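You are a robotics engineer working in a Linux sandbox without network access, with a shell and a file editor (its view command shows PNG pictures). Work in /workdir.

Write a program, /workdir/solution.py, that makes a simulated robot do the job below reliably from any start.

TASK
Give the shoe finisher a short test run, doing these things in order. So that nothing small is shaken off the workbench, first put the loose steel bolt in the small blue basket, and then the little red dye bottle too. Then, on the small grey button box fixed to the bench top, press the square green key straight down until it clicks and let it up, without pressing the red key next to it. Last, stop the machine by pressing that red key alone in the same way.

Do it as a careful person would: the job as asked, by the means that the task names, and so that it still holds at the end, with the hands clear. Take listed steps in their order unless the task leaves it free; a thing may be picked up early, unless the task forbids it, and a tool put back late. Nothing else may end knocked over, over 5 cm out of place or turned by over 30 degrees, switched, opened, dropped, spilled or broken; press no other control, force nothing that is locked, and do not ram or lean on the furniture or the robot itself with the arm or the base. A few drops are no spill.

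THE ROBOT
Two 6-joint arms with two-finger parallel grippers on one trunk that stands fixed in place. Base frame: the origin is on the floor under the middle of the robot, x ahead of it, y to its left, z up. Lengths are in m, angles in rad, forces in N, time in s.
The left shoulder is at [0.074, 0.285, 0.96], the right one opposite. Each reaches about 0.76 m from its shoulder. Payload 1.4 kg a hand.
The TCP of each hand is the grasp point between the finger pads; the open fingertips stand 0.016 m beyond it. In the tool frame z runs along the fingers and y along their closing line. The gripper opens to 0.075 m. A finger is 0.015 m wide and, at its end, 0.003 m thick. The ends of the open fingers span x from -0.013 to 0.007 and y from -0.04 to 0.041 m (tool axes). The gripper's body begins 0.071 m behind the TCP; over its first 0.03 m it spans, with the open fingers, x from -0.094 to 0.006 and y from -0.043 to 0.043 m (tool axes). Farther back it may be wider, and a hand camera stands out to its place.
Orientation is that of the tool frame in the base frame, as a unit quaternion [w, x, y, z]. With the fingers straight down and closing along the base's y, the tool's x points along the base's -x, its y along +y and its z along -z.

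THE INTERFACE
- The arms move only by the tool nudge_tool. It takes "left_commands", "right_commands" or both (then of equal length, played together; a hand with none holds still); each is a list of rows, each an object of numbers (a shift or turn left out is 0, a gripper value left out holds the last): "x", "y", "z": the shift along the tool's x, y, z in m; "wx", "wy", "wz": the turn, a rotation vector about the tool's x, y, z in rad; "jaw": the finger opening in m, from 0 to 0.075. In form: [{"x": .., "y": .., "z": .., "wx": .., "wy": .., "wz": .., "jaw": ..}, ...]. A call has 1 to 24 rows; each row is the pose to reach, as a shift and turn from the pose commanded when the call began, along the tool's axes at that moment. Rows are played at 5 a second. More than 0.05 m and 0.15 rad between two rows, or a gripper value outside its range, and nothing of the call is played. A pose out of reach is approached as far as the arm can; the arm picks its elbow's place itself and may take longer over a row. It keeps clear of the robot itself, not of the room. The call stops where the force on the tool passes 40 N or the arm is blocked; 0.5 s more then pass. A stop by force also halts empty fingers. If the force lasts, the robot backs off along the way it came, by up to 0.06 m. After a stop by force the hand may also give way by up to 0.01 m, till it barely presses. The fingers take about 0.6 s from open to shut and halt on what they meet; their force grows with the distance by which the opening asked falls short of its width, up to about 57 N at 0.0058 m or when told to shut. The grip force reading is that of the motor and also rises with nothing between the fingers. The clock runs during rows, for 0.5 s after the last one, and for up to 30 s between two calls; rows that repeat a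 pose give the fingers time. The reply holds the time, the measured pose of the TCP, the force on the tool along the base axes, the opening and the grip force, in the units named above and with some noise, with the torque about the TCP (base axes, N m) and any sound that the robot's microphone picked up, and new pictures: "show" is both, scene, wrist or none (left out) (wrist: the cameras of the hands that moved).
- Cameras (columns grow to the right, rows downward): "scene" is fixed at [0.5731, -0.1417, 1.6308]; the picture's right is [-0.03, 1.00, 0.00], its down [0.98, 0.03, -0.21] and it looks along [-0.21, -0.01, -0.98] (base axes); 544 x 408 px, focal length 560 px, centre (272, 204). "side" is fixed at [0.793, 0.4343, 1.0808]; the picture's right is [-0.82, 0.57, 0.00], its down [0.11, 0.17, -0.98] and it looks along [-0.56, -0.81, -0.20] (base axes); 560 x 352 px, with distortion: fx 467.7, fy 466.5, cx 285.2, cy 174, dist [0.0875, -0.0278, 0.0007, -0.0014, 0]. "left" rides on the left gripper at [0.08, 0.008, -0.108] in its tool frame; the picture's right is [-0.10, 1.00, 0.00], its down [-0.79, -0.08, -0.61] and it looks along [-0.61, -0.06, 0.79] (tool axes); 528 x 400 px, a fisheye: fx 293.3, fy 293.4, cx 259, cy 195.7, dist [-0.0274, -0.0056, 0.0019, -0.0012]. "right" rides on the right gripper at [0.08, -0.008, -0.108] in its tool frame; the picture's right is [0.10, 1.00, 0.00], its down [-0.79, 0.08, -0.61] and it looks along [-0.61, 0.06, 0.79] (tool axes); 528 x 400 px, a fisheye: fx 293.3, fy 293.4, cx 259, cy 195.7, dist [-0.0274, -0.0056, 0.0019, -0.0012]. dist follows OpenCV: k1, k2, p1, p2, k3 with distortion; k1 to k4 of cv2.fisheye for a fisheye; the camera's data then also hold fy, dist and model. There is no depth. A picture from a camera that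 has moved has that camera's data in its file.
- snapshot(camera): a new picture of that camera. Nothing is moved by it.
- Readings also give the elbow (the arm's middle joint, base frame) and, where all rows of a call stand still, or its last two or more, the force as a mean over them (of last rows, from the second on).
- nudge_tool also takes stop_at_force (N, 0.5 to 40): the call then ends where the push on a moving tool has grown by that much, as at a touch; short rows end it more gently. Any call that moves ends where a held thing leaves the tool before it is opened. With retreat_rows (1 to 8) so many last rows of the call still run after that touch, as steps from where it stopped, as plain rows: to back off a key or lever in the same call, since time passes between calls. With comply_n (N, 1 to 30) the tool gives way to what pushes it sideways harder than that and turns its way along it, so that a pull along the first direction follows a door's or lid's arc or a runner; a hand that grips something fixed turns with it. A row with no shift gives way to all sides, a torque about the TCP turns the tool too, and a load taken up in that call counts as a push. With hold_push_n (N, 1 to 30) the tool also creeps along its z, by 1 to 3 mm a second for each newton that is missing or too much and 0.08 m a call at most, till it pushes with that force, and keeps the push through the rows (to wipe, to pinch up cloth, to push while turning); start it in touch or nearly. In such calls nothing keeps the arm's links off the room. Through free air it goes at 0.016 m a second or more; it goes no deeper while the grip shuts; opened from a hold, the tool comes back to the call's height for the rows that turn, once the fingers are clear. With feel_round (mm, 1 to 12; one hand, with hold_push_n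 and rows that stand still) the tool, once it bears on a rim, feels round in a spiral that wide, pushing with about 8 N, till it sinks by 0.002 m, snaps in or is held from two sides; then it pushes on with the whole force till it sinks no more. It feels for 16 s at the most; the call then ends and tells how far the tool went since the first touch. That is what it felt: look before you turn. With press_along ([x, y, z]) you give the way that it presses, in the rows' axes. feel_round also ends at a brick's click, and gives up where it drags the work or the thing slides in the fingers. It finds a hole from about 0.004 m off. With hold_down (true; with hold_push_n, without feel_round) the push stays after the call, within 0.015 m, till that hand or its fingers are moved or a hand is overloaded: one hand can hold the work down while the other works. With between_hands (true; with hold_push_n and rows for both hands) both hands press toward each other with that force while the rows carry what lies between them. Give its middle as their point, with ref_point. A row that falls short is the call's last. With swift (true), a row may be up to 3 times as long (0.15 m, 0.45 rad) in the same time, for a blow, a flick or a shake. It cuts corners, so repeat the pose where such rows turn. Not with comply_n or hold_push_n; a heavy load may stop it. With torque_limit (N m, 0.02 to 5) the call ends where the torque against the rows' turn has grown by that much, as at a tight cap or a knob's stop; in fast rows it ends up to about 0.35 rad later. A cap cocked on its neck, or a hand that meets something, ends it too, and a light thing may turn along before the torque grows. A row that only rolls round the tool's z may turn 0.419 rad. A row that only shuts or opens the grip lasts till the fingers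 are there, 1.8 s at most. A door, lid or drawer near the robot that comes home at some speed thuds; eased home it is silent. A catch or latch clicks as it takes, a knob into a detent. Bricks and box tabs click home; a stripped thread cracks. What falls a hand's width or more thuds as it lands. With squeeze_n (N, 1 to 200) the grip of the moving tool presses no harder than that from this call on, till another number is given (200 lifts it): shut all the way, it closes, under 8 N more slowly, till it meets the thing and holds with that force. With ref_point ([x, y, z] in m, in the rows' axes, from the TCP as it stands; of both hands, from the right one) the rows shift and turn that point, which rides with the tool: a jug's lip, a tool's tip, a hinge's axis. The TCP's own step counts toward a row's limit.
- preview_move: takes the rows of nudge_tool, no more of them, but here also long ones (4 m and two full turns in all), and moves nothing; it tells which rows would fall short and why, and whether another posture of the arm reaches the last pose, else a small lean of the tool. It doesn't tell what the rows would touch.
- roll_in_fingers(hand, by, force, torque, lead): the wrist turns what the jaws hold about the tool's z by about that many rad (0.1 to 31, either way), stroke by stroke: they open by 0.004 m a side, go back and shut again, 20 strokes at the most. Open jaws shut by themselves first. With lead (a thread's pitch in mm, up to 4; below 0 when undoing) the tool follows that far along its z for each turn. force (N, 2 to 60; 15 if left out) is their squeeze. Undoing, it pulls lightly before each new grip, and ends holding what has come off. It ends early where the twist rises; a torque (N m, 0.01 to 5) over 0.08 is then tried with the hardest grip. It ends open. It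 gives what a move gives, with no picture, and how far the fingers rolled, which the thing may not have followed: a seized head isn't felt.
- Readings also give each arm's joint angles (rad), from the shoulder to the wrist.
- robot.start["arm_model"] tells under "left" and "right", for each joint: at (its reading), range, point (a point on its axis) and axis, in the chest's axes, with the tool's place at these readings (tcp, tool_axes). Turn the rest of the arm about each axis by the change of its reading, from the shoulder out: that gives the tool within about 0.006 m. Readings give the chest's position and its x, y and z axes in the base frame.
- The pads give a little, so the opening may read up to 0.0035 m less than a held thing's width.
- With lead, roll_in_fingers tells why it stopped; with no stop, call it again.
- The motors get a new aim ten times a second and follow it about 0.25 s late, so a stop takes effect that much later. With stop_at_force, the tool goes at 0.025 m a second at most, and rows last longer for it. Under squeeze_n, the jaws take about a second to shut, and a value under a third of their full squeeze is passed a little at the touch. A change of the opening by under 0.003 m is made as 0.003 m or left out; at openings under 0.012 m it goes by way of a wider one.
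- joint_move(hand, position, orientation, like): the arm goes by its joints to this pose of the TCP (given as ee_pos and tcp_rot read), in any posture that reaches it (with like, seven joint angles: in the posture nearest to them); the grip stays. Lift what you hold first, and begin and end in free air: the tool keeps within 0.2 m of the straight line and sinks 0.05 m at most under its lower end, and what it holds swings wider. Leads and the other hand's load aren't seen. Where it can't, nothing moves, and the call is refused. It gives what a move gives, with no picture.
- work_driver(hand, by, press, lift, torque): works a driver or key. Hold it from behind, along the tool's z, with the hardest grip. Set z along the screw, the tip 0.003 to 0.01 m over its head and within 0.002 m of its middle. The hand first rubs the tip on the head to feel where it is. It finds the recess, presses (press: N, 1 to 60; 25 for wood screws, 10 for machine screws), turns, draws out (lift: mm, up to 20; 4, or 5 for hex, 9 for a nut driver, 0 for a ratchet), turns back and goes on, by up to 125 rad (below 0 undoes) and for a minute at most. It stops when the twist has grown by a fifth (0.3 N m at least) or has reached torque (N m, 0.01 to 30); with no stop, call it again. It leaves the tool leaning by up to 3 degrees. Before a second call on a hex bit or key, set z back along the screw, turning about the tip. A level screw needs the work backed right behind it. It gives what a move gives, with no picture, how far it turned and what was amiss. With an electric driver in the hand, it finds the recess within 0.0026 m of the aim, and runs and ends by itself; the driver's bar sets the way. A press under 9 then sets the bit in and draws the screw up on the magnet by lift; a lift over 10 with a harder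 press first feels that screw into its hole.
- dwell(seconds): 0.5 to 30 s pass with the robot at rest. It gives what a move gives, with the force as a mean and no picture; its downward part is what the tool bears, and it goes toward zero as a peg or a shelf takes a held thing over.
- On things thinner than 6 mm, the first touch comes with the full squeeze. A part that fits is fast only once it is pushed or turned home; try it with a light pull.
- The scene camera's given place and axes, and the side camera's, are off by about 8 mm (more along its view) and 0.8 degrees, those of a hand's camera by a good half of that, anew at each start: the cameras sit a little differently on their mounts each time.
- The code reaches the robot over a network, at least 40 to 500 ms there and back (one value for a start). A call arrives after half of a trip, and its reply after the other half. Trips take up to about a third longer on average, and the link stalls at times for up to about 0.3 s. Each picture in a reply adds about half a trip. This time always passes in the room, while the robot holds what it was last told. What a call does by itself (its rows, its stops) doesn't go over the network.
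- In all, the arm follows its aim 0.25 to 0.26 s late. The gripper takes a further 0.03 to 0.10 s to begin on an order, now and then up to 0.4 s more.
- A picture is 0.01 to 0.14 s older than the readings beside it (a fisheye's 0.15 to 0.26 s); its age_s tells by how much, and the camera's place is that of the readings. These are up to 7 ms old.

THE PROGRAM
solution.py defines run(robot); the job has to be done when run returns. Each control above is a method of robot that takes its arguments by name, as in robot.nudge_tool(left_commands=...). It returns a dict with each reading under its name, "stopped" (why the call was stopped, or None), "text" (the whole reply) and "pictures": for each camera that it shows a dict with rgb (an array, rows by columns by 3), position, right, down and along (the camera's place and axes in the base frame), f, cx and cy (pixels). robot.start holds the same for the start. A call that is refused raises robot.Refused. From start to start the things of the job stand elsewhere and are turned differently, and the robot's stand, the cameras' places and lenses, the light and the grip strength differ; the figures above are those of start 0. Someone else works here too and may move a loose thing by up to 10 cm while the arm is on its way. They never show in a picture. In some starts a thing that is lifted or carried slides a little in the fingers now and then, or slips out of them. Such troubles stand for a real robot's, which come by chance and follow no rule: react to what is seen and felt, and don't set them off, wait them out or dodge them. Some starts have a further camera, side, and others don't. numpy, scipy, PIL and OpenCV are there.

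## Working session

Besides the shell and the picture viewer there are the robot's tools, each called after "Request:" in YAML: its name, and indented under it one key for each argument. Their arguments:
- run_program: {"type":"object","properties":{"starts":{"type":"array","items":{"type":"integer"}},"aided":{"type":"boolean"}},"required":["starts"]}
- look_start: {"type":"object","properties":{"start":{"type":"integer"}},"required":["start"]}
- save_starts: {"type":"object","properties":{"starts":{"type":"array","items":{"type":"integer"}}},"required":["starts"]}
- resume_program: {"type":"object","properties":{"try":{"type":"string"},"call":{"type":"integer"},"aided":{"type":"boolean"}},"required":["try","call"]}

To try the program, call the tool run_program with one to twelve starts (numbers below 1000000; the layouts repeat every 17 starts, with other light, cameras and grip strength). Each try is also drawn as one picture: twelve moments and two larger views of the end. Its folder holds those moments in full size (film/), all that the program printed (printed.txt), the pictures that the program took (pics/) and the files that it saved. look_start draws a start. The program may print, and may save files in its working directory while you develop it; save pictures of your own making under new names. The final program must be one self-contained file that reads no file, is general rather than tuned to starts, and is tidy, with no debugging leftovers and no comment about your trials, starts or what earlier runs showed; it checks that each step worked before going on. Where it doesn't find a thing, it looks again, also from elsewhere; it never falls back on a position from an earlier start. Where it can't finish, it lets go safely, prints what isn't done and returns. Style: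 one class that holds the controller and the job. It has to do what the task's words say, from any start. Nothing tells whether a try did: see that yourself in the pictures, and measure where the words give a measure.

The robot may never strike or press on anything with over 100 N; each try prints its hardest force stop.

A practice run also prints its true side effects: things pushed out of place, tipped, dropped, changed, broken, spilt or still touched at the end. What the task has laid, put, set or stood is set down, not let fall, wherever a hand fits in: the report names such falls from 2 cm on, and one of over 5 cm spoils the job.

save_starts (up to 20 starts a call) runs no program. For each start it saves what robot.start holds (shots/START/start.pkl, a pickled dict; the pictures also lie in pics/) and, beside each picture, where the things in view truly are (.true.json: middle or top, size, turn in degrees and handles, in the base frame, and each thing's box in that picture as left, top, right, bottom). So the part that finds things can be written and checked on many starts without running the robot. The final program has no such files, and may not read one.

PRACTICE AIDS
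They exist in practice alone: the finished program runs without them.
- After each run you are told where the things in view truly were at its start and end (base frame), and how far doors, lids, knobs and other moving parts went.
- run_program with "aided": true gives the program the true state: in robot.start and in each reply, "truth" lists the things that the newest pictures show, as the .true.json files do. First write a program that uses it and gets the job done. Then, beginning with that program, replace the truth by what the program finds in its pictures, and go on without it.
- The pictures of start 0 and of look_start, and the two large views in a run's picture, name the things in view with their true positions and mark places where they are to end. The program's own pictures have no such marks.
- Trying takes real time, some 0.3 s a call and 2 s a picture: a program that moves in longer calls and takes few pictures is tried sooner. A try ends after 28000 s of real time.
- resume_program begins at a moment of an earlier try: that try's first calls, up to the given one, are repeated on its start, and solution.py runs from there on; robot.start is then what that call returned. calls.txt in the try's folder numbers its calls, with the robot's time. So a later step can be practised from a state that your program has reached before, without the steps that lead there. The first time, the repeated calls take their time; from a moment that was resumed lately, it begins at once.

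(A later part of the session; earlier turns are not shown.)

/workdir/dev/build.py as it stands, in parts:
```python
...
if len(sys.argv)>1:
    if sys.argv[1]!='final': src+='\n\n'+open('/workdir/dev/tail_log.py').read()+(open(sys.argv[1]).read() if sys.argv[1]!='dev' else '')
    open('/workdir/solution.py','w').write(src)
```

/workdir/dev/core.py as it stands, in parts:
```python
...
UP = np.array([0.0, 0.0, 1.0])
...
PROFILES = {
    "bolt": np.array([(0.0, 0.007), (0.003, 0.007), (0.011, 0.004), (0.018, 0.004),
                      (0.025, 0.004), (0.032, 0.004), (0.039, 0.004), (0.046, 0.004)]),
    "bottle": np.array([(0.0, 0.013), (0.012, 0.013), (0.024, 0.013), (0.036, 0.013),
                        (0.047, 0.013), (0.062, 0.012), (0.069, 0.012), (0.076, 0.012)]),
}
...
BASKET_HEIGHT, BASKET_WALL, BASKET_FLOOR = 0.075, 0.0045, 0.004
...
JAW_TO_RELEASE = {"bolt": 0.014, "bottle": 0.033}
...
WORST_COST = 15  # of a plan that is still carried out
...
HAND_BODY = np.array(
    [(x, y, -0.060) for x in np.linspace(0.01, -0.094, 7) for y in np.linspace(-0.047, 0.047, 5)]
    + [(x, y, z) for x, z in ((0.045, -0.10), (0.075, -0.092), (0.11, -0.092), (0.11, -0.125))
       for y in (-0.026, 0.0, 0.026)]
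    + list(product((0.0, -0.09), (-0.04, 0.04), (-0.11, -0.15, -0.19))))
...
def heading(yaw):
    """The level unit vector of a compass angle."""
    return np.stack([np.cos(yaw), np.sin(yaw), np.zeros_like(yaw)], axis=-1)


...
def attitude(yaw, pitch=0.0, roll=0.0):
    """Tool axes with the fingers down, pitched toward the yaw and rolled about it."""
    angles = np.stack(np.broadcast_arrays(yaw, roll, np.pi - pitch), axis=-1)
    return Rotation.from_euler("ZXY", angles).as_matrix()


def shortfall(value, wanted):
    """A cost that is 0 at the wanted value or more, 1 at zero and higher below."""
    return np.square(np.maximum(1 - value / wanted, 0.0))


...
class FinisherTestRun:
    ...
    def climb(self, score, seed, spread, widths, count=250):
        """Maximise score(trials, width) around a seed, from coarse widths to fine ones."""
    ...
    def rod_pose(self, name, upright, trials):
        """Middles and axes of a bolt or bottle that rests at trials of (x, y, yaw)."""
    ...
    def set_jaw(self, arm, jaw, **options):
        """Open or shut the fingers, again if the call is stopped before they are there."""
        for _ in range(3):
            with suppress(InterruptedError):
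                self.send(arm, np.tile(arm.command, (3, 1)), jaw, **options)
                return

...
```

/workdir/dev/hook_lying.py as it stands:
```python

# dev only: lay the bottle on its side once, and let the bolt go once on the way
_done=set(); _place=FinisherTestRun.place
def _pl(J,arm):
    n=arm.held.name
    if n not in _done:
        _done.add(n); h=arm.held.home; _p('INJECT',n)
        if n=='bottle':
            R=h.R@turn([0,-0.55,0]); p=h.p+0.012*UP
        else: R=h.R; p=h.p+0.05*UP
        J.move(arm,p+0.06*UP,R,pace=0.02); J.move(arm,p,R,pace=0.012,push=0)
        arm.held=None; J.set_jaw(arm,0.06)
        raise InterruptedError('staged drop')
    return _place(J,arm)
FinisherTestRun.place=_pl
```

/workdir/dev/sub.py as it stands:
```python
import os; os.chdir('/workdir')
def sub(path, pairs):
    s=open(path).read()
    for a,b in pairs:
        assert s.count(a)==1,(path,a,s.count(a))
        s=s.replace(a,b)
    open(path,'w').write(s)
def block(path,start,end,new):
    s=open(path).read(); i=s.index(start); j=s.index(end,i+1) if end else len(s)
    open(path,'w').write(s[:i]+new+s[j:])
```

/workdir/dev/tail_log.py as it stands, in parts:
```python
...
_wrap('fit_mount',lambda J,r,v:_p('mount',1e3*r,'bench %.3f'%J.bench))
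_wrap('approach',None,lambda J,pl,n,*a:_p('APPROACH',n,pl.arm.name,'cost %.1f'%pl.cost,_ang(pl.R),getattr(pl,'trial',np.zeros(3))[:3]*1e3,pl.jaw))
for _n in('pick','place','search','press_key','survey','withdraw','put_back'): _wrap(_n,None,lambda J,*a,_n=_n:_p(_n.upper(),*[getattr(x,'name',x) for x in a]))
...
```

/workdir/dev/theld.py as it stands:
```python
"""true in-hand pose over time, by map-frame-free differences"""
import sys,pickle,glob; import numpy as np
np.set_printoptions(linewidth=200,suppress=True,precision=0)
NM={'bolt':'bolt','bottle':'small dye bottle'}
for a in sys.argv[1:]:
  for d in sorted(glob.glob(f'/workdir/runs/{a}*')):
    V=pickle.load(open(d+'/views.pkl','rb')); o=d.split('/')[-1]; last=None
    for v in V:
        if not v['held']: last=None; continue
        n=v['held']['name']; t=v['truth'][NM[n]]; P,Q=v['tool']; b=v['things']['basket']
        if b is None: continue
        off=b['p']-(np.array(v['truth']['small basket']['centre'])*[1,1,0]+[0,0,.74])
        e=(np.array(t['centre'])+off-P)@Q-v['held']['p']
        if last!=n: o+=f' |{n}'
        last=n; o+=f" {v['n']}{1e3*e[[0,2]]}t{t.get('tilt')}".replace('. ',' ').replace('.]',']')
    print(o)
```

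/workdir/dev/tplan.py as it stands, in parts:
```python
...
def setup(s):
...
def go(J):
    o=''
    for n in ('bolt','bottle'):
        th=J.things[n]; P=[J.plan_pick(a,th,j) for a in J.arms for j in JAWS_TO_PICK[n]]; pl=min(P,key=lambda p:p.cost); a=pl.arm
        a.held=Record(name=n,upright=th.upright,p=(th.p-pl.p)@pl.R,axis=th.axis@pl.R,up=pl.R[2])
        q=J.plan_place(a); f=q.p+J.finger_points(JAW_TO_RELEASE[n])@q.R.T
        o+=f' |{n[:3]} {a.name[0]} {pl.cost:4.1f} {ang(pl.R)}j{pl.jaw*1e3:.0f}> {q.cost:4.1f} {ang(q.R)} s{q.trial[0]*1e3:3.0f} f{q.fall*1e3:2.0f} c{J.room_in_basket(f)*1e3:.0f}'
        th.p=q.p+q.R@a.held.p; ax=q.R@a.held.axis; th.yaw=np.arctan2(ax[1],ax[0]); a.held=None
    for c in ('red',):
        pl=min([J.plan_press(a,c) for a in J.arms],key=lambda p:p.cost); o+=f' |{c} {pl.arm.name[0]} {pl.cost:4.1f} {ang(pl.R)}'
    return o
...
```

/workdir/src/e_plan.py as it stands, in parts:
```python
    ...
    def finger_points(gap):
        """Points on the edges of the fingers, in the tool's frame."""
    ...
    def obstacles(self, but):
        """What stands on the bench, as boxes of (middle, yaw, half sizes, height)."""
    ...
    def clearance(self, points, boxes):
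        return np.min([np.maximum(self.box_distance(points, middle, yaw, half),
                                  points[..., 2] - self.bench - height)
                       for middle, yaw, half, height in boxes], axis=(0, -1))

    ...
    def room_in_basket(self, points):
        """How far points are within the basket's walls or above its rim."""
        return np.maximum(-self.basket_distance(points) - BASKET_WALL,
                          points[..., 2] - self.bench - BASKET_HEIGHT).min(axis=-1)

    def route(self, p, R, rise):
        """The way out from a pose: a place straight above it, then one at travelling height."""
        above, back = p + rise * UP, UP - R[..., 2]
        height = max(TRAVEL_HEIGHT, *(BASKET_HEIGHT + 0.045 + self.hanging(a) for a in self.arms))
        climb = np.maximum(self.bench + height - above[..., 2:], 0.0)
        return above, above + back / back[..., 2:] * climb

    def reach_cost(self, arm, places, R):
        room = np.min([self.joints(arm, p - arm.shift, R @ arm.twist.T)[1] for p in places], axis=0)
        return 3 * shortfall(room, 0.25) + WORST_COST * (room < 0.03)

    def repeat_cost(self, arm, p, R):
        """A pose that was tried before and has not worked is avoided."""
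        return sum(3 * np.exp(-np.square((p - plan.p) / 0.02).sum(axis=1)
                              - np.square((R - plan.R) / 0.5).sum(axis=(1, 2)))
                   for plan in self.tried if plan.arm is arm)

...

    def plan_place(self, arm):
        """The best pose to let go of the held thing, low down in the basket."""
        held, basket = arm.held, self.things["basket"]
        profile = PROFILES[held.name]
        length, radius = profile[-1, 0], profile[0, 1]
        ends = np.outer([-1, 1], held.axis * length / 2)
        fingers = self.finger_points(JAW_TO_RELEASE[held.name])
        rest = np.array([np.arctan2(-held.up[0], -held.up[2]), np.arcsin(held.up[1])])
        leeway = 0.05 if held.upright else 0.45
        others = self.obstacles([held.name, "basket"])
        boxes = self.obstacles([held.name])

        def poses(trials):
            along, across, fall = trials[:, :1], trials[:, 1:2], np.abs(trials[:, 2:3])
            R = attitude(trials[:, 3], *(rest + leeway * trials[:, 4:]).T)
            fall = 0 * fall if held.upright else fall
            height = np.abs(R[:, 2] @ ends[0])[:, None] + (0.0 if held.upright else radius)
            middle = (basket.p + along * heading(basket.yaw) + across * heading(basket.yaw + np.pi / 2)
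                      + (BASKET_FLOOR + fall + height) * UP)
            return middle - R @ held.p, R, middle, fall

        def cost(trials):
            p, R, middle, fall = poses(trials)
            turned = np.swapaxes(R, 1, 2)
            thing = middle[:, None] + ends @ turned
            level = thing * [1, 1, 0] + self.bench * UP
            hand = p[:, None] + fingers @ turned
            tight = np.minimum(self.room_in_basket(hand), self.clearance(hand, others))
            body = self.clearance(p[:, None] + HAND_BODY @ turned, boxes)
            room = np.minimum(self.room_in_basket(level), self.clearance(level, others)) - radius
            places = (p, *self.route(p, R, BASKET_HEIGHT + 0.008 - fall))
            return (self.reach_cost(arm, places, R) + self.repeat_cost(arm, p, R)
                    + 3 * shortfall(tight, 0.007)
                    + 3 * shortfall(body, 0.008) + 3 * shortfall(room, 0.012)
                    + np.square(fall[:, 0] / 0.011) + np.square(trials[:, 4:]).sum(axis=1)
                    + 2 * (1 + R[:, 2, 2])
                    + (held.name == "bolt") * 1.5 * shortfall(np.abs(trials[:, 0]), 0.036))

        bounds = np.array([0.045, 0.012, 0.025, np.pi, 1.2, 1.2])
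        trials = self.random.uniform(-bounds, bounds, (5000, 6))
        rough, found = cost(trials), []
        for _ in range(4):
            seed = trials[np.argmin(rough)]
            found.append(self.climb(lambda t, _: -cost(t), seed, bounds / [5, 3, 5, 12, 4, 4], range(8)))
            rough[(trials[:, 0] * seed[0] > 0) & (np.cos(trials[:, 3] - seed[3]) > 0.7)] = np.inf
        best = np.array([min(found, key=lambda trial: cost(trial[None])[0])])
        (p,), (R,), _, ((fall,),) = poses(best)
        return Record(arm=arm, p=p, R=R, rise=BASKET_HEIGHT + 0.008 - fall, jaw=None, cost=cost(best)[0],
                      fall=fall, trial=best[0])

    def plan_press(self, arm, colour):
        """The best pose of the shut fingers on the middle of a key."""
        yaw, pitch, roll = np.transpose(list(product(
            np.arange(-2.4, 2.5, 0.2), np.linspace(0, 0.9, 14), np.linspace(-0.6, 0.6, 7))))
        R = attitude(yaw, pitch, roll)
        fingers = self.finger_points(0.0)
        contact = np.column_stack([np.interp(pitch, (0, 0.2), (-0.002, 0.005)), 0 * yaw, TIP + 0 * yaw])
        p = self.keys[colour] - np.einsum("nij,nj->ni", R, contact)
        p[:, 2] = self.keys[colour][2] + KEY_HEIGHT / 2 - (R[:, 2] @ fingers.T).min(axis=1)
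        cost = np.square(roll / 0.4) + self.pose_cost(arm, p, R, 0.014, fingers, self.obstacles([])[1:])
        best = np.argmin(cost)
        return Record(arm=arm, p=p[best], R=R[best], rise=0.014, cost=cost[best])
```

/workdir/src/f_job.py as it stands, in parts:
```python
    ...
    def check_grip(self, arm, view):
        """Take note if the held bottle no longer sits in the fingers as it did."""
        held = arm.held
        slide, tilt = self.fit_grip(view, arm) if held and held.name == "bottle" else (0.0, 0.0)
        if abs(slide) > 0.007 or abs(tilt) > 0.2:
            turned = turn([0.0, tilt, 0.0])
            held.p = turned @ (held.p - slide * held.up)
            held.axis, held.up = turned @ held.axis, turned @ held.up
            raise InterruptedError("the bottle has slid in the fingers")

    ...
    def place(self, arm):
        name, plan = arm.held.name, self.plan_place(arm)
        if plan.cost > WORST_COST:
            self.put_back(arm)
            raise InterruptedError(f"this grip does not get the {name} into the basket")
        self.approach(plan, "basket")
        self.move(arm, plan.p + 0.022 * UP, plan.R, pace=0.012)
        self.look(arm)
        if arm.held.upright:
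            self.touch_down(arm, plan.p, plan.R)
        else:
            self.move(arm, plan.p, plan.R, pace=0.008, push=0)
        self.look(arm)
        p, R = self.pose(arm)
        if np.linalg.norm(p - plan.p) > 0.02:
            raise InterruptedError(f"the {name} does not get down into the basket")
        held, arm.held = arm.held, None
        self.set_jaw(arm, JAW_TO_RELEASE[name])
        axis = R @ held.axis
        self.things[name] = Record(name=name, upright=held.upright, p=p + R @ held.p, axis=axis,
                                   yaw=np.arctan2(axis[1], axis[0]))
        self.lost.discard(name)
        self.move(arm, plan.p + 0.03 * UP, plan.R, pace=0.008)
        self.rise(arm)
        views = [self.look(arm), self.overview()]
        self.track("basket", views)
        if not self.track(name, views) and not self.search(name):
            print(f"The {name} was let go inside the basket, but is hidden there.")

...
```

```bash
cd /workdir; python dev/summ.py 015; sed -n '/INJECT bottle/,/SEARCH bottle/p;' runs/015_start0/log.txt | head -8 | cut -c1-150; echo ...; awk '/SEARCH bottle/{f=1} f' runs/015_start0/log.txt | head -48 | cut -c1-170; ls runs/015_start0/film
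```

```text
015_start0 |18 PICK bolt r0.3 <pick the bolt has moved> |29 PICK bolt r0.9 gap6.7 |56 SEARCH bolt |59 PICK bolt l1.8 hid #36FAIL <pick the bolt has moved> |72 PICK bolt r2.3 gap6.7 |98 PLACE right r1.3 |122 PICK bottle r0.2 gap25.2 |155 SEARCH bottle |158 PICK bottle r0.1 gap24.9 |178 PLACE right r8.1 |211 PICK bottle <pick no hand can get at what looks like the bottle> |211 SEARCH bottle no-basket no-bottle no-bottle no-bottle no-bottle no-bottle no-bottle no-bottle no-bottle no-bottle no-bottle no-bottle no-bottle no-bottle no-bottle no-bottle no-bottle |278 WITHDRAW |283.7 cpu 32
015_start1 |18 PICK bolt r0.1 gap6.8 |52 SEARCH bolt |55 PICK bolt l0.7 gap6.8 |79 PLACE left l2.1 |110 PICK bottle r0.3 gap24.6 |141 SEARCH bottle |145 PICK bottle l0.1 gap24.8 |168 PLACE left l8.0 <place the bottle has slid in the fingers> |174 PLACE left l10.3 |198 PRESS_KEY green r0.8 !111 click |222 PRESS_KEY red r0.6 !124 click |243 WITHDRAW |246.7 cpu 20
015_start2 |16 PICK bolt l0.8 #13FAIL #15FAIL #18FAIL gap6.7 |51 SEARCH bolt |54 PICK bolt l2.4 #36FAIL gap6.7 |72 PLACE left l1.3 |95 PICK bottle l0.0 gap24.7 |125 SEARCH bottle |128 PICK bottle l0.0 gap24.7 |148 PLACE left l7.3 |181 PRESS_KEY green r0.5 !112 click |202 PRESS_KEY red r0.3 !125 click |221 WITHDRAW |224.6 cpu 22
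015_start3 |16 PICK bolt r1.8 gap6.4 |44 SEARCH bolt |48 PICK bolt r3.5 gap6.4 |65 PLACE right r1.2 |87 PICK bottle l0.2 gap24.6 |118 SEARCH bottle |122 PICK bottle l0.1 gap25.3 |146 PLACE left l8.4 <place the bottle has slid in the fingers> |155 PLACE left l6.3 <place the bottle has slid in the fingers> |166 PLACE left l9.1 <place the bottle has slid in the fingers> |169 PLACE left l3.6 <place the bottle has slid in the fingers> |182 PLACE left l3.7 <place the bottle has slid in the fingers> |195 PLACE left l2.6 <place the bottle has slid in the fingers> |209 PLACE left l3.0 |230 PRESS_KEY green l0.9 !132 click |249 PRESS_KEY red r0.8 !142 click |271 WITHDRAW |274.4 cpu 29
 143.9 INJECT bottle
 147.4   #86 move r [503.4 -81.7 129.4] err [-3.9  0.3  0.5] 0.5d Fz -0.4 gap 25.2
 149.8   #87 move r [503.4 -81.7  69.4] err [0.2 0.3 3.1] 0.4d push 0 F [0.4, 0.0, 2.0] dq [-1.1  7.7 -2.6  0.9 -2.6 -0.9] gap 25.2
 151.3   #88 jaw 0.06 gap 0.0603 0.1
 153.1   #89 move r [504.2 -82.1  91. ] err [ 1.5 -0.4  4.6] 1.0d Fz -3.1 gap 60.3
 154.9   #90 move r [468.5 -82.  165. ] err [1.1 0.5 2.5] 0.2d Fz -3.5 gap 60.3
 154.9 SEARCH bottle
...
 154.9 SEARCH bottle
 158.4   #91 move r [ 250.  -420.   252.5] err [ 2.1 -0.9  1.7] 0.9d Fz -2.7 gap 60.3
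 158.4   find basket 1 1.00 [ 402.7 -263.6] 161  off 0.7
 158.4   find bottle 1 0.87 [476.5 -83.5] 183  
 158.4 PICK bottle
 158.4 APPROACH bottle right cost 0.1 [ 3.1 11.5  0. ] [0. 0. 0.] 0.054
 163.1   #93 move r [461.8 -84.3 165. ] err [ 2.1 -1.7  1.4] 0.4d Fz -1.2 gap 54.2
 163.1   #94 look r cc 0.79  d [ 0.4 -0.8  1.4] tip 150.6
 163.1   find bottle 1 0.74 [478.  -84.2] 182  off 1.6
 166.1   #95 move r [474.8 -84.3  49.3] err [0.5 0.4 2.6] 0.4d Fz 1.1 gap 54.2
 166.1   #96 look r cc 0.67  d [-1.9  1.  -0. ] tip 34.6
 166.1   find bottle 1 0.72 [476.  -84.2] 183  off 2.0
 168.5   #97 move r [472.8 -84.3  17.1] err [-1.9 -0.4  0.2] 0.2d push 0 F [-1.6, -1.9, 1.3] dq [ -1.7   9.6 -18.1   9.9  -2.5  -1.2] gap 54.2
 170.2   #98 move r [472.8 -84.3  12.1] err [-1.5 -0.7  3.7] 0.3d push 0 F [-5.7, -2.9, 4.4] dq [-1.6 11.6 -6.4 -7.4 -5.1 -0.9] gap 54.2
 170.2   #99 look r cc 0.63  d [ 0.  -0.7  0.2] tip -1.2
 173.7   #100 jaw 0.0 gap 0.0249 15.8
 176.1   #101 move r [472.5 -85.4  92.1] err [-1.  -1.1 -6.5] 0.5d Fz -2.7 gap 24.9
 177.9   #102 move r [465.  -85.7 165. ] err [ 0.5 -0.7  0.6] 0.3d Fz -2.9 gap 24.9
 177.9   #103 look r cc 0.81  d [ 1.9 -0.6 -1.2] tip 147.1
 177.9   grip 1.4 mm -4 d
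 177.9 PLACE right
 177.9 APPROACH basket right cost 8.1 [-35.2  31.2   6. ] [ 13.1   3.7 -13. ] None
 182.9   #104 move r [ 372.6 -254.3  165. ] err [-1.5  0.3  1.8] 0.3d Fz 0.4 gap 24.9
 182.9   #105 look r cc 0.83  d [-5.2  1.7  5.9] tip 153.7
 182.9   grip 2.3 mm -0 d
 182.9   find basket 1 0.55 [ 405.2 -264.9] 160  off 2.8
 185.3   #106 move r [ 387.8 -261.5  115.2] err [-0.1 -1.8  3. ] 0.5d Fz 0.8 gap 24.9
 185.3   #107 look r cc 0.79  d [-0.2 -0.9  0.4] tip 99.8
 185.3   grip 2.6 mm 0 d
 185.3   find basket 1 0.45 [ 401.3 -263.6] 161  off 4.1
 187.2   #108 move r [ 383.9 -260.3  115.2] err [-0.7 -0.5 -3.6] 0.2d Fz 1.0 gap 24.9
 187.2   #109 look r cc 0.80  d [-0.2 -2.8  0.2] tip 92.9
 187.2   grip 2.4 mm -0 d
 187.2   find basket 1 0.40 [ 401.1 -264.4] 160  off 0.8
 189.0   #110 move r [ 383.8 -260.9  115.2] err [2.5 1.8 1.8] 0.6d Fz -2.1 gap 24.9
 189.0   #111 look r cc 0.81  d [ 0.1  0.1 -0.8] tip 97.3
 189.0   grip 2.2 mm -0 d
 189.0   find basket 1 0.43 [ 401.6 -264.2] 161  off 0.5
 190.9   #112 move r [ 384.2 -260.9  115.2] err [ 0.8 -0.4  0.8] 0.5d Fz -1.5 gap 24.9
 190.9   #113 look r cc 0.80  d [-0.3  1.5  0.7] tip 97.8
 190.9   grip 2.2 mm -0 d
 190.9   find basket 1 0.42 [ 399.6 -264.3] 161  off 2.0
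 193.6   #114 move r [ 382.3 -261.1   67.2] err [-3.6 -0.6 -2. ] 0.9d Fz 0.5 gap 24.9
 193.6   #115 look r cc 0.79  d [ 0.1 -0.5 -0.4] tip 46.1
 195.9   #116 move r [ 382.3 -261.1   45.2] err [ 0.4 -0.2  0.1] 0.5d push 0 F [-1.5, 0.8, 2.9] dq [-0.3  1.  -4.5 10.  -1.2  6.2] gap 24.9
 195.9   #117 look r cc 0.78  d [-0.   0.6 -0.7] tip 25.8
 202.2   #118 jaw 0.033 gap 0.0281 0.0
 204.6   #119 move r [ 382.3 -261.1   75.2] err [-0.9  0.5 -2.9] 0.3d Fz -4.7 gap 29.3
00_0s.png
01_22s.png
02_41s.png
03_59s.png
04_77s.png
05_103s.png
06_122s.png
07_144s.png
08_169s.png
09_211s.png
10_236s.png
11_284s.png
```

View /workdir/runs/015_start0/film.png

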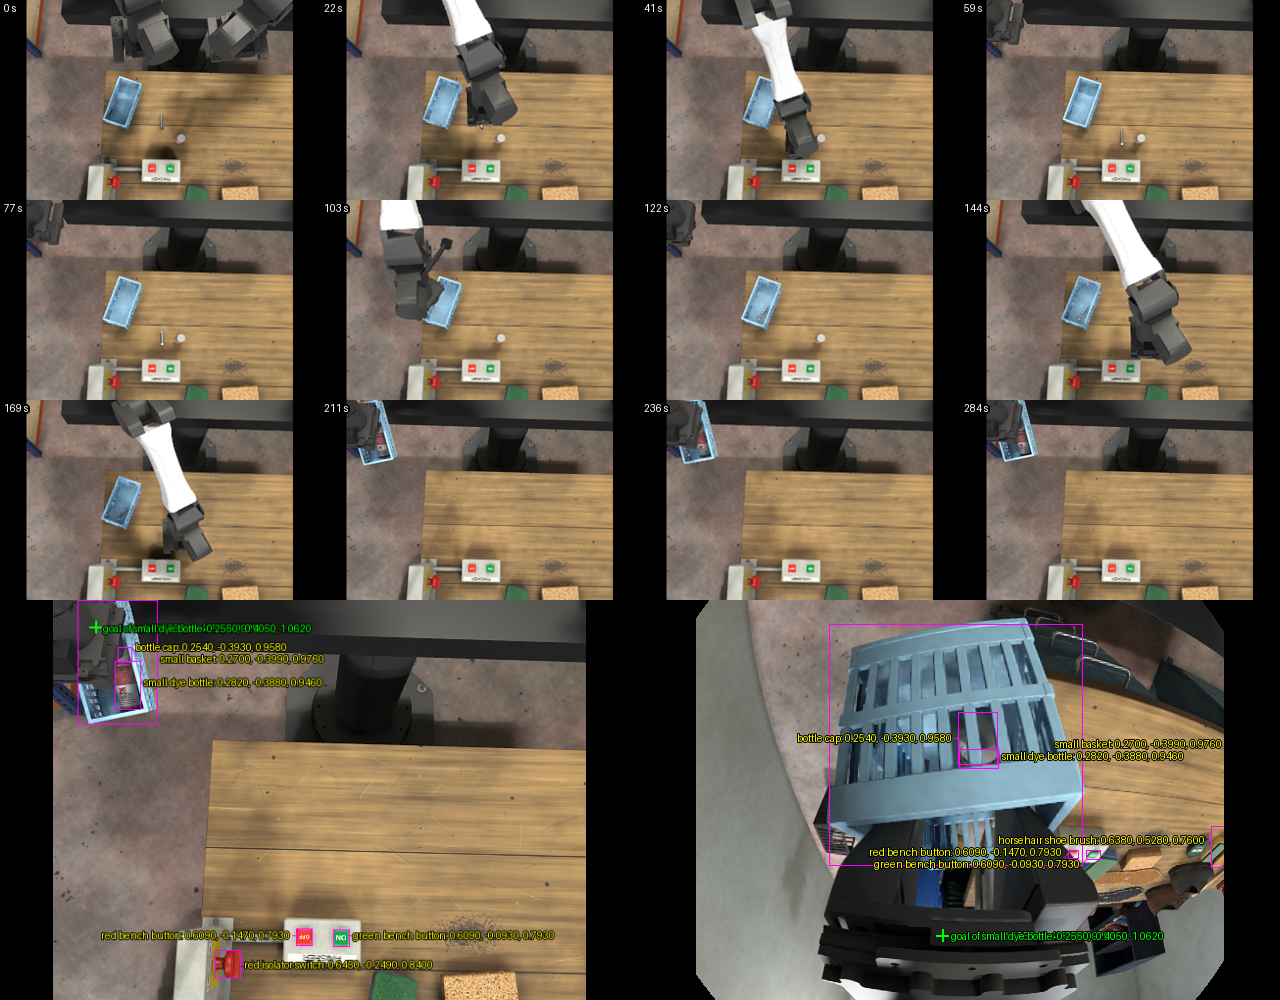

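```bash
cd /workdir && python dev/theld.py 015 | tr '|' '\n' | grep -v '^bolt' | cut -c1-330; for s in 1 2 3; do echo == $s; grep -E 'grip|jaw 0.033|APPROACH basket' runs/015_start$s/log.txt | tail -22 | cut -c8-80 | tr '\n' ';' | sed 's/  */ /g'; echo; done; grep -B1 -A1 FAIL runs/015_start2/log.txt | cut -c1-120; sed -n '/l cost 1.8\|left cost 1.8/,/EXC/p' runs/015_start0/log.txt | cut -c1-120
```

```text
015_start0 
bottle 85[-0  2]t0 
bottle 103[-1 -0]t91 105[-2  3]t111 107[-4  4]t110 109[-1  3]t110 111[-1  3]t110 113[-1  3]t110 115[-0  2]t110 117[-1  1]t110
015_start1 
bottle 70[1 1]t0 
bottle 88[ 1 -1]t93 90[-0  1]t56 92[  8 -12]t71 94[  9 -13]t71 96[  8 -12]t71 98[  8 -12]t71
015_start2 
bottle 67[-1  3]t0 
bottle 85[5 2]t90 88[0 1]t70 90[1 1]t66 92[ 3 -0]t65 94[ 2 -0]t65 96[1 1]t65 98[2 1]t65
015_start3 
bottle 68[6 0]t1 
bottle 91[2 0]t90 94[-0  3]t72 97[-6 -4]t90 99[1 0]t107 102[ 31 -26]t52 106[ 41 -32]t63 110[ 54 -64]t55 112[ 57 -63]t56 115[ 42 -50]t44 117[ 39 -51]t44 119[ 40 -52]t44 121[ 39 -52]t44
== 1
APPROACH basket left cost 2.1 [-116.5 20.8 13.6] [22.3 -7. -9.6] Non; grip 0.0 mm 0 d; grip 5.2 mm -3 d;APPROACH basket left cost 8.0 [-81.4 33.7 -7.2] [ 14.8 -1.9 -13.7] Non; grip 14.9 mm -22 d;APPROACH basket left cost 10.3 [-119.5 18.4 19.3] [-19.9 -3.3 14.3]; grip 0.0 mm 0 d; grip -1.7 mm 1 d; #99 jaw 0.033 gap 0.0328 0.1;
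== 2
APPROACH basket left cost 1.3 [-8. 5.5 -6.8] [24.2 6.5 -4.6] None; grip -4.1 mm 1 d; grip 3.5 mm 3 d;APPROACH basket left cost 7.3 [-34. 24.6 9.6] [ 12.6 -0.4 -10.9] Non; grip 0.0 mm 0 d; grip 0.0 mm 0 d; grip 0.0 mm 0 d; grip 0.0 mm 0 d; #99 jaw 0.033 gap 0.0293 0.0;
== 3
APPROACH basket right cost 1.2 [-5.3 17. 4.8] [-25.8 0.4 3.6] None; grip -0.2 mm 2 d; grip 2.2 mm -2 d;APPROACH basket left cost 8.4 [-162.1 -0.6 10.8] [-11.1 -7.6 -16. ] ; grip 9.6 mm 19 d;APPROACH basket left cost 6.3 [ 26.5 13. -10.8] [-15.4 -7.3 10.2] Non; grip -7.8 mm -27 d;APPROACH basket left cost 9.1 [ 29.7 33.5 -12.1] [-18.7 -0.2 -12.9] Non; grip 38.8 mm -53 d;APPROACH basket left cost 3.6 [-157. -19.8 8.7] [-16. -9.7 5.5] ; grip 11.6 mm 2 d;APPROACH basket left cost 3.7 [ 30.2 -18.3 -11. ] [-16.8 -0.7 -5.6] Non; grip 35.3 mm 6 d;APPROACH basket left cost 2.6 [-152.4 -27.2 10.8] [-14. -4.9 0.7] ; grip -6.3 mm 4 d; grip -19.2 mm 5 d;APPROACH basket left cost 3.0 [-159.2 -39.4 5.3] [-13.9 -5.7 2.7] ; grip -1.0 mm 0 d; grip -5.5 mm 1 d; #122 jaw 0.033 gap 0.0328 0.0;
  27.6   #12 move l [541.7 225.1  40.6] err [-2.2 -0.5  2. ] 0.7d Fz 1.5 gap 29.8
  27.6   #13 look l cc 0.48 FAIL d [0. 0. 0.] tip 25.6
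  27.6   find bolt 1 0.77 [547.4 229.4] 37  off 4.7
  29.8   #14 move l [545.5 227.9  40.6] err [-1.6  1.  -2.9] 0.4d Fz 1.2 gap 29.8
  29.8   #15 look l cc 0.47 FAIL d [0. 0. 0.] tip 20.8
  29.8   find bolt 1 0.70 [548.1 230.3] 38  off 1.1
--
  33.7   #17 move l [546.2 228.8  11.8] err [-2.5 -0.4  6.2] 0.9d push 0 F [0.2, 0.2, 3.7] dq [  1.4   5.5  16.9 -38.9  
  33.7   #18 look l cc 0.48 FAIL d [0. 0. 0.] tip 1.0
  36.1   #19 jaw 0.0 gap 0.0067 42.2
--
  65.1   #35 move l [550.9 234.   16.8] err [-2.  -0.9  4.5] 0.5d push 0 F [-3.2, 0.6, 3.9] dq [  1.   12.9  -7.1 -10.2 
  65.1   #36 look l cc 0.52 FAIL d [0. 0. 0.] tip -0.4
  67.6   #37 jaw 0.0 gap 0.0067 43.4
  58.9 APPROACH bolt left cost 1.8 [ 1.8 51.6  0. ] [0. 0. 0.] 0.03
  64.6   #33 move l [ 434.5 -139.4  165. ] err [-1.7 -0.7  1.8] 0.3d Fz -1.2 gap 30.2
  64.6   #34 look l cc 0.79  d [ 6.3 -0.5 -5.4] tip 145.3
  64.6   HIDDEN bolt
  67.6   #35 move l [ 495.2 -137.4   39.2] err [ 1.1 -0.8  2.2] 0.3d Fz 1.6 gap 30.2
  67.6   #36 look l cc 0.00 FAIL d [0. 0. 0.] tip 26.0
  67.6   find bolt 1 0.61 [ 519.5 -135.6] 184  off 15.2
  67.6 EXC pick the bolt has moved
```

```bash
cd /workdir && python - <<'E'
import sys; sys.path.insert(0,'dev')
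from sub import sub, block
sub('src/f_job.py',[
('''if held and held.name == "bottle" else (0.0, 0.0)''','''if held and held.upright else (0.0, 0.0)'''),
('''"""Take note if the held bottle no longer''','''"""Take note if the upright bottle no longer'''),
('''        self.set_jaw(arm, JAW_TO_RELEASE[name])
''','''        self.set_jaw(arm, JAW_TO_RELEASE[name])
        if arm.gap < JAW_TO_RELEASE[name] - 0.002:  # wedged, the fingers would lift the basket
            self.set_jaw(arm, arm.gap - 0.001)
''')])
block('src/e_plan.py','    def plan_place(','    def plan_press(','''    def plan_place(self, arm):
        """The best pose to let go of the held thing, low down in the basket.

        A trial is the place along and across the basket, the gap left under the thing, and
        the hand's yaw, pitch and roll."""
        held, basket = arm.held, self.things["basket"]
        length, radius = PROFILES[held.name][-1, 0], PROFILES[held.name][0, 1]
        ends = np.outer([-1, 1], held.axis * length / 2)
        fingers = self.finger_points(JAW_TO_RELEASE[held.name])
        rest = np.array([np.arctan2(-held.up[0], -held.up[2]), np.arcsin(held.up[1])])
        leeway = 0.05 if held.upright else 0.45
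        floor = basket.p + BASKET_FLOOR * UP
        sides = heading(basket.yaw + np.array([0, np.pi / 2]))
        boxes, others = self.obstacles([held.name]), self.obstacles([held.name, "basket"])

        def poses(trials):
            R = attitude(trials[:, 3], *(rest + leeway * trials[:, 4:]).T)
            gap = np.abs(trials[:, 2:3]) * (not held.upright)
            height = gap + np.abs(R[:, 2] @ ends[0])[:, None] + radius * (not held.upright)
            middle = floor + trials[:, :2] @ sides + height * UP
            return middle - R @ held.p, R, middle, gap

        def cost(trials):
            p, R, middle, gap = poses(trials)
            turned = np.swapaxes(R, 1, 2)
            level = (middle[:, None] + ends @ turned) * [1, 1, 0] + self.bench * UP
            hand = p[:, None] + fingers @ turned
            tight = np.minimum(self.room_in_basket(hand), self.clearance(hand, others))
            body = self.clearance(p[:, None] + HAND_BODY @ turned, boxes)
            room = np.minimum(self.room_in_basket(level), self.clearance(level, others)) - radius
            sinking = middle[:, 2] - floor[2] - (length / 2 if held.upright else radius)
            places = (p, *self.route(p, R, BASKET_HEIGHT + 0.008 - gap))
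            return (self.reach_cost(arm, places, R) + self.repeat_cost(arm, p, R)
                    + 3 * shortfall(tight, 0.007) + 3 * shortfall(tight, 0.0015)
                    + 3 * shortfall(body, 0.008) + 3 * shortfall(room, 0.012)
                    + np.square(gap[:, 0] / (1.6 * radius)) + WORST_COST * (sinking > 0.042)
                    + np.square(trials[:, 4:]).sum(axis=1) + 2 * (1 + R[:, 2, 2])
                    + (held.name == "bolt") * 1.5 * shortfall(np.abs(trials[:, 0]), 0.036))

        bounds = np.array([0.045, 0.012, 3.5 * radius, np.pi, 1.2, 1.2])
        trials = self.random.uniform(-bounds, bounds, (5000, 6))
        rough, found = cost(trials), []
        for _ in range(4):
            seed = trials[np.argmin(rough)]
            found.append(self.climb(lambda some, _: -cost(some), seed,
                                    bounds / [5, 3, 5, 12, 4, 4], range(8)))
            rough[(trials[:, 0] * seed[0] > 0) & (np.cos(trials[:, 3] - seed[3]) > 0.7)] = np.inf
        costs = cost(np.array(found))
        (p,), (R,), _, ((gap,),) = poses(found[np.argmin(costs)][None])
        return Record(arm=arm, p=p, R=R, rise=BASKET_HEIGHT + 0.008 - gap, jaw=None,
                      cost=costs.min())

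''')
sub('dev/tplan.py',[("s{q.trial[0]*1e3:3.0f} f{q.fall*1e3:2.0f}","f{83-q.rise*1e3:2.0f} z{(q.p+q.R@a.held.p)[2]*1e3-744:2.0f}")])
sub('dev/tail_log.py',[("getattr(pl,'trial',np.zeros(3))[:3]*1e3","'rise %.0f'%(1e3*pl.rise)")])
E
python dev/build.py dev/hook_lying.py; cd dev; cat > tplan3.py <<'E'
from tplan import *
for s in range(17):
    J=setup(s); b=J.things['bottle']; b.upright=False; b.yaw=s*1.1; (b.p,),(b.axis,)=J.rod_pose('bottle',False,np.array([[b.p[0]-.03,b.p[1],b.yaw]]))
    print(s,go(J).split('|')[2])
E
python tplan.py | cut -d'|' -f2,3 & python tplan3.py > /tmp/l3.txt; wait; cat /tmp/l3.txt
```

```text
bol r  0.3 [ 3. 19.  0.]j30>  1.2 [-26.   6.   0.] f 4 z15 c4 |bot r  0.2 [30. 19.  0.]j54>  0.1 [73. 19.  0.] f 0 z38 c8 
bol r  0.1 [43.  7.  0.]j30>  1.1 [83. -2. -3.] f 6 z18 c4 |bot r  0.3 [45. 23.  0.]j54>  0.2 [-15.  23.  -0.] f 0 z38 c7 
bol l  0.7 [36.  7.  0.]j30>  1.0 [-9.  2. -0.] f 5 z15 c4 |bot l  0.0 [45.  3.  0.]j54>  0.5 [74.  3. -1.] f 0 z38 c6 
bol r  2.0 [46. 11.  6.]j30>  1.1 [5. 2. 3.] f 4 z16 c4 |bot l  0.2 [-30.  19.   0.]j54>  0.3 [-71.  20.   0.] f 0 z38 c7 
bol l  0.9 [-70.   7.  11.]j30>  2.0 [-43.  26.   4.] f 8 z24 c5 |bot l  0.6 [30. 28.  0.]j54>  5.8 [-47.  31.  -0.] f 0 z38 c2 
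bol r  0.9 [50. 11. -6.]j30>  0.9 [-31.   1.  -4.] f 4 z17 c4 |bot r  0.5 [30. 28.  0.]j54>  0.2 [66. 27.  0.] f 0 z38 c9 
bol l  0.0 [-106.    3.    0.]j30>  2.7 [-26.  28.  -5.] f 6 z24 c3 |bot l  0.7 [-75.  36.   0.]j54>  3.7 [-43.  36.   1.] f 0 z38 c2 
bol l  0.0 [29.  3.  0.]j30>  1.8 [-40.  21.  -3.] f 8 z20 c4 |bot l  0.5 [-45.  28.   0.]j54>  3.2 [-37.  29.  -0.] f 0 z38 c2 
bol l  0.1 [-130.  -13.    0.]j30>  1.5 [-59.   7.   6.] f 5 z18 c4 |bot l  0.1 [-15.  11.   0.]j54>  3.6 [40. 11.  0.] f 0 z38 c3 
bol l  0.8 [-94.  28.   6.]j30>  1.1 [-16.  18.  -0.] f 4 z17 c4 |bot l  0.3 [-75.  19.   0.]j54>  5.8 [-45.  23.   1.] f 0 z38 c2 
bol l  0.0 [-113.   -1.    0.]j30>  1.4 [-148.    5.   10.] f 6 z17 c4 |bot l  0.1 [30. 15.  0.]j54>  0.6 [-51.  16.  -0.] f 0 z38 c7 
bol l  0.0 [-3. -1.  0.]j30>  1.5 [-19.  11.  -3.] f 6 z16 c3 |bot l  0.1 [-45.  11.   0.]j54>  3.9 [-118.   13.    3.] f 0 z38 c6 
bol l  0.1 [ 82. -13.   0.]j30>  1.0 [-101.   -1.    1.] f 3 z13 c4 |bot l  0.0 [60. -1.  0.]j54>  0.8 [61. -0. -0.] f 0 z38 c3 
bol l  0.0 [82. -1.  0.]j30>  1.1 [-44.   8.  -0.] f 5 z17 c4 |bot l  0.0 [-15.  -1.   0.]j54>  0.7 [-143.    0.    0.] f 0 z38 c4 
bol l  0.0 [75. -1.  0.]j30>  2.4 [ 64.   2. -12.] f11 z18 c4 |bot l  0.2 [-0. 19.  0.]j54>  0.6 [-34.  20.   0.] f 0 z38 c6 
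bol r  1.4 [ 72.  15. -11.]j30>  1.0 [93.  5. -9.] f 5 z18 c4 |bot r  0.3 [30. 23.  0.]j54>  0.2 [ 1. 23. -0.] f 0 z38 c9 
bol l  0.0 [-128.   -1.    0.]j30>  5.0 [ 58.  -5. -18.] f17 z27 c3 |bot l  0.5 [30. 28.  0.]j54>  0.8 [-39.  29.  -0.] f 0 z38 c7 
0 bot r  0.1 [-0. 15.  0.]j54>  7.9 [-44.  26.  13.] f35 z54 c2 
1 bot l  0.0 [-117.   -1.    0.]j54>  8.6 [-73.  30.  -6.] f22 z55 c2 
2 bot l  0.1 [-54.  11.   0.]j54>  7.2 [-40.  27.  14.] f31 z54 c2 
3 bot l  0.1 [ 9. 15. -0.]j54>  6.8 [-159.   -1.   12.] f27 z50 c2 
4 bot l  0.0 [72. -1.  0.]j54>  5.4 [-13.  30. -11.] f21 z54 c3 
5 bot l  0.2 [-45.  19.   0.]j54>  9.1 [-47.  45.  16.] f26 z54 c1 
6 bot l  0.0 [18.  3. -0.]j54>  6.7 [-49.  31.  13.] f22 z52 c2 
7 bot l  0.2 [81. -9. -6.]j54>  6.6 [-78.  20.   9.] f21 z52 c3 
8 bot l  0.3 [-36.  19.   0.]j54>  6.3 [-29.  29. -14.] f35 z54 c3 
9 bot l  0.0 [27.  3.  0.]j54>  7.2 [ -5.  23. -12.] f29 z55 c3 
10 bot l  0.0 [-90.  -1.   0.]j54>  8.8 [-141.  -15.   12.] f30 z52 c2 
11 bot l  0.0 [-27.  -1.   0.]j54>  6.5 [-48.  18.  14.] f29 z53 c2 
12 bot l  0.0 [36. -1. -0.]j54>  7.3 [43. 19.  3.] f27 z53 c1 
13 bot l  0.0 [99. -1.  0.]j54>  7.8 [-30.  31. -11.] f20 z52 c1 
14 bot l  0.1 [-18.  11.   0.]j54>  6.9 [-140.   16.   14.] f35 z52 c2 
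15 bot l  0.2 [-135.    7.    6.]j54>  8.9 [-108.   36.   19.] f24 z54 c2 
16 bot l  0.1 [-72.  11.   0.]j54>  8.6 [-144.   16.   21.] f37 z53 c1 
```

Request:
run_program:
  starts: [0,3]
  aided: true

```text
start 0: the program ran to its end; ended at 219 s after 131 calls; force stops 0; side effects: none; picture: runs/016_start0/film.png
truly, at the start (base frame, m): bolt middle [0.468, -0.122, 0.746], turned 93.0 degrees; small basket middle [0.415, -0.241, 0.777], turned -107.0 degrees; small dye bottle middle [0.52, -0.064, 0.776], turned 90.0 degrees; green bench button middle [0.609, -0.093, 0.793], slid to -0.0 (shut 0.0, open 0.005); red bench button middle [0.609, -0.147, 0.793], slid to -0.0 (shut 0.0, open 0.005); bottle cap middle [0.52, -0.064, 0.808], turned 90.0 degrees; red isolator switch middle [0.645, -0.249, 0.84], turned to 90.0 degrees (shut 0.0, open 90.0); top narrow drawer middle [0.451, -0.145, 0.601], slid to 0.0 (shut 0.0, open 0.27)
truly, at the end (base frame, m): bolt middle [0.382, -0.228, 0.75], turned -88.0 degrees; small basket middle [0.415, -0.238, 0.777], turned -106.0 degrees; small dye bottle middle [0.404, -0.251, 0.757], turned 75.0 degrees; green bench button middle [0.609, -0.093, 0.793], slid to -0.0 (shut 0.0, open 0.005); red bench button middle [0.609, -0.147, 0.793], slid to -0.0 (shut 0.0, open 0.005); bottle cap middle [0.374, -0.243, 0.757], turned 75.0 degrees; red isolator switch middle [0.645, -0.249, 0.84], turned to 90.0 degrees (shut 0.0, open 90.0)
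truly, parts that move: green bench button slides from 0 (shut) to 5 (open) mm: -0 at the start, -0 to 5 on the way, -0 at the end; red bench button slides from 0 (shut) to 5 (open) mm: -0 at the start, -0 to 5 on the way, -0 at the end; red isolator switch turns from 0 (shut) to 90 (open) degrees: 90 at the start, 90 to 90 on the way, 90 at the end; top narrow drawer slides from 0 (shut) to 270 (open) mm: 0 at the start, 0 to 0 on the way, 0 at the end; sole heel turns from 0 (shut) to 50 (open) degrees: 0 at the start, 0 to 0 on the way, 0 at the end; second narrow drawer slides from 0 (shut) to 270 (open) mm: 0 at the start, 0 to 0 on the way, 0 at the end; sole waist turns from 0 (shut) to 50 (open) degrees: -0 at the start, -0 to -0 on the way, -0 at the end
Trying again: the bolt is not where it was.
Trying again: staged drop.
Trying again: staged drop.

start 3: the program ran to its end; ended at 471 s after 266 calls; force stops 0; side effects: none; picture: runs/016_start3/film.png
truly, at the start (base frame, m): bolt middle [0.488, -0.12, 0.746], turned -44.0 degrees; small basket middle [0.379, -0.093, 0.777], turned 98.0 degrees; small dye bottle middle [0.52, 0.056, 0.776], turned 90.0 degrees; green bench button middle [0.609, 0.007, 0.793], slid to -0.0 (shut 0.0, open 0.005); red bench button middle [0.609, -0.047, 0.793], slid to -0.0 (shut 0.0, open 0.005); bottle cap middle [0.52, 0.056, 0.808], turned 90.0 degrees; red isolator switch middle [0.645, -0.149, 0.84], turned to 90.0 degrees (shut 0.0, open 90.0)
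truly, at the end (base frame, m): bolt middle [0.486, -0.122, 0.746], turned -46.0 degrees; small basket middle [0.379, -0.093, 0.777], turned 98.0 degrees; small dye bottle middle [0.52, 0.056, 0.776], turned 90.0 degrees; green bench button middle [0.609, 0.007, 0.793], slid to -0.0 (shut 0.0, open 0.005); red bench button middle [0.609, -0.047, 0.793], slid to -0.0 (shut 0.0, open 0.005)
truly, parts that move: green bench button slides from 0 (shut) to 5 (open) mm: -0 at the start, -0 to -0 on the way, -0 at the end; red bench button slides from 0 (shut) to 5 (open) mm: -0 at the start, -0 to -0 on the way, -0 at the end; red isolator switch turns from 0 (shut) to 90 (open) degrees: 90 at the start, 90 to 90 on the way, 90 at the end; top narrow drawer slides from 0 (shut) to 270 (open) mm: 0 at the start, 0 to 0 on the way, 0 at the end; second narrow drawer slides from 0 (shut) to 270 (open) mm: 0 at the start, 0 to 0 on the way, 0 at the end; sole heel turns from 0 (shut) to 50 (open) degrees: 0 at the start, 0 to 0 on the way, 0 at the end; sole waist turns from 0 (shut) to 50 (open) degrees: -0 at the start, -0 to -0 on the way, -0 at the end; small spray bottle trigger turns from 0 (shut) to 20 (open) degrees: -0 at the start, -0 to -0 on the way, -0 at the end
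Trying again: staged drop.
Trying again: the bolt is not where it was.
Trying again: the bolt is not between the fingers.
Trying again: the bolt is not where it was.
Trying again: the bolt is not where it was.
Trying again: the bolt is not where it was.
Trying again: the bolt is not where it was.
Trying again: the bolt is not where it was.
Trying again: the bolt is not where it was.
Trying again: the bolt is not where it was.
Trying again: no hand can get at what looks like the bolt.
Trying again: the bolt is not where it was.
Trying again: no hand can get at what looks like the bolt.
Stopped: the bolt is nowhere to be seen. Not done: put the bolt in the basket, put the dye bottle in the basket, press the green key, press the red key.
```

```bash
cd /workdir && awk '/INJECT bolt/{f=1} f' runs/016_start3/log.txt | grep -v ' move ' | head -64 | cut -c1-110; sed -n '1,/INJECT/p' runs/016_start3/log.txt | grep -E 'find|mount'
```

```text
  33.5 INJECT bolt
  39.3   #24 jaw 0.06 gap 0.0603 0.1
  42.9 SEARCH bolt
  46.2   find basket 1 0.99 [374.9 -85.1] 8  off 0.2
  46.2   find bolt 1 0.92 [ 479.6 -115.4] 40  
  46.2 PICK bolt
  46.2 APPROACH bolt right cost 3.5 [40.2 35.5 11.5] rise 24 0.018
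  50.1   #30 look r cc 0.84  d [-0.4 -4.2  3.9] tip 149.1
  50.1   find bolt 1 0.71 [ 484.3 -111.7] 42  off 6.0
  53.2   #32 look r cc 0.73  d [ 0.5  0.5 -0.3] tip 25.1
  53.2   find bolt 1 0.39 [ 484. -113.] 45  off 1.3
  54.8   #34 look r cc 0.74  d [-0.4  1.8 -0.1] tip 23.9
  54.8   find bolt 1 NONE
  54.8 EXC pick the bolt is not where it was
  58.8 SEARCH bolt
  61.9   find basket 1 0.98 [375. -85.] 8  off 0.1
  61.9   find bolt 1 0.92 [ 479.6 -115.4] 40  
  61.9 PICK bolt
  61.9 APPROACH bolt right cost 4.9 [40.2 15.5 22.9] rise 24 0.03
  66.1   #40 look r cc 0.83  d [ 1.5 -2.8 -3.6] tip 141.4
  66.1   find bolt 1 0.84 [ 483.3 -112.1] 40  off 5.0
  68.8   #42 look r cc 0.63  d [0.1 0.2 0.6] tip 24.9
  68.8   find bolt 1 0.44 [ 484.5 -112.3] 42  off 1.2
  72.2   #45 look r cc 0.58  d [-0.5  2.1  0.4] tip 5.0
  74.3   #46 jaw 0.0 gap 0.0 0.0
  75.7   #47 jaw 0.03 gap 0.03 0.2
  75.7 EXC pick the bolt is not between the fingers
  79.8 SEARCH bolt
  83.0   find basket 1 0.98 [374.9 -85. ] 8  off 0.0
  83.0   find bolt 1 0.66 [ 478.5 -116.6] 42  
  83.0 PICK bolt
  83.0 APPROACH bolt right cost 5.2 [42.3 51.6 11.5] rise 24 0.018
  86.9   #53 look r cc 0.81  d [-1.8 -3.8  3.2] tip 150.6
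  86.9   HIDDEN bolt
  89.7   #55 look r cc 0.00 FAIL d [0. 0. 0.] tip 25.1
  89.7   find bolt 1 NONE
  89.7 EXC pick the bolt is not where it was
  93.7 SEARCH bolt
  96.7   find basket 1 0.98 [374.9 -85.1] 8  off 0.1
  96.7   find bolt 1 NONE
  96.7   find bolt 1 0.41 [ 491.9 -105.4] 40  
  99.9   #61 look r cc 0.88  d [ 1.2  4.4 -1.9] tip 190.2
  99.9   find bolt 2 NONE
 102.1   #63 look r cc 0.81  d [-1.3  1.7  0.4] tip 194.9
 102.1   find bolt 2 NONE
 105.8   #65 look r cc 0.87  d [-0.8 -0.9  0.4] tip 186.7
 105.8   find bolt 2 NONE
 112.6   #68 look r cc 0.91  d [2.7 2.9 1.2] tip 187.5
 112.6   find bolt 2 NONE
 119.4   #71 look l cc 0.87  d [-0.1  0.8 -0.6] tip 193.8
 119.4   find bolt 2 NONE
 121.9   #73 look l cc 0.77  d [-1.1 -3.5 -0.2] tip 194.5
 121.9   find bolt 2 NONE
 127.8   #76 look r cc 0.79  d [-1.  -4.4 -1.9] tip 189.1
 127.8   find bolt 2 NONE
 130.3   #78 look r cc 0.85  d [ 0.7 -0.2 -0.3] tip 192.3
 130.3   find bolt 2 NONE
 135.7   #81 look l cc 0.75  d [1.  6.2 2.4] tip 196.0
 135.7   find bolt 2 0.60 [657.4  96.1] 76  
 135.7 PICK bolt
 135.7 APPROACH bolt left cost 3.7 [ 76.2  -0.6 -28.6] rise 24 0.03
 140.4   #83 look l cc 0.86  d [ 1.4 -5.9 -4.5] tip 140.7
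 140.4   find bolt 1 NONE
 140.4 EXC pick the bolt is not where it was
   9.0 mount [0.4 1.  1.2] bench 0.742
  16.0 mount [-3.1  4.8  9.9] bench 0.742
  16.0   find basket 3 0.98 [374.7 -85.1] 8  
  16.0   find bolt 3 0.91 [ 482.8 -112.6] 41  
  16.0   find bottle 3 0.78 [519.   64.9] 8 up 
  19.6   find bolt 1 0.93 [ 485.9 -110.1] 43  off 4.0
  22.3   find bolt 1 0.60 [ 486.2 -110.2] 44  off 0.3
  24.0   find bolt 1 0.66 [ 486.3 -109.9] 43  off 0.3
```

```bash
cd /workdir && python dev/show.py 016_start3 0.8 4 32:bolt:F 34:bolt:F 42:bolt:F 45 55; grep -E '#4[1-5] ' runs/016_start3/log.txt | cut -c1-170
```

```text
32 bolt 0.39394543 [ 484.1 -113.   747.4] 44.90450718486668 False
42 bolt 0.5185848 [ 483.3 -113.5  747.4] 42.809573487397174 False
  68.8   #41 move r [ 482.9 -117.7   46.7] err [-0.3 -1.6  0.6] 0.6d Fz 0.5 gap 30.4
  68.8   #42 look r cc 0.63  d [0.1 0.2 0.6] tip 24.9
  70.8   #43 move r [ 484.3 -117.9   22.9] err [4.2 2.5 5.7] 1.4d push 0 F [-5.7, -1.7, 2.4] dq [-2.8 16.4 -5.5 15.4 -1.1 -5.6] gap 30.4
  72.2   #44 move r [ 484.3 -117.9   17.9] err [6.3 1.7 9.6] 1.8d push 0 F [-3.4, -1.2, 3.1] dq [-0.2 24.8 -4.9 14.3 -2.2 -6.9] gap 30.4
  72.2   #45 look r cc 0.58  d [-0.5  2.1  0.4] tip 5.0
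```

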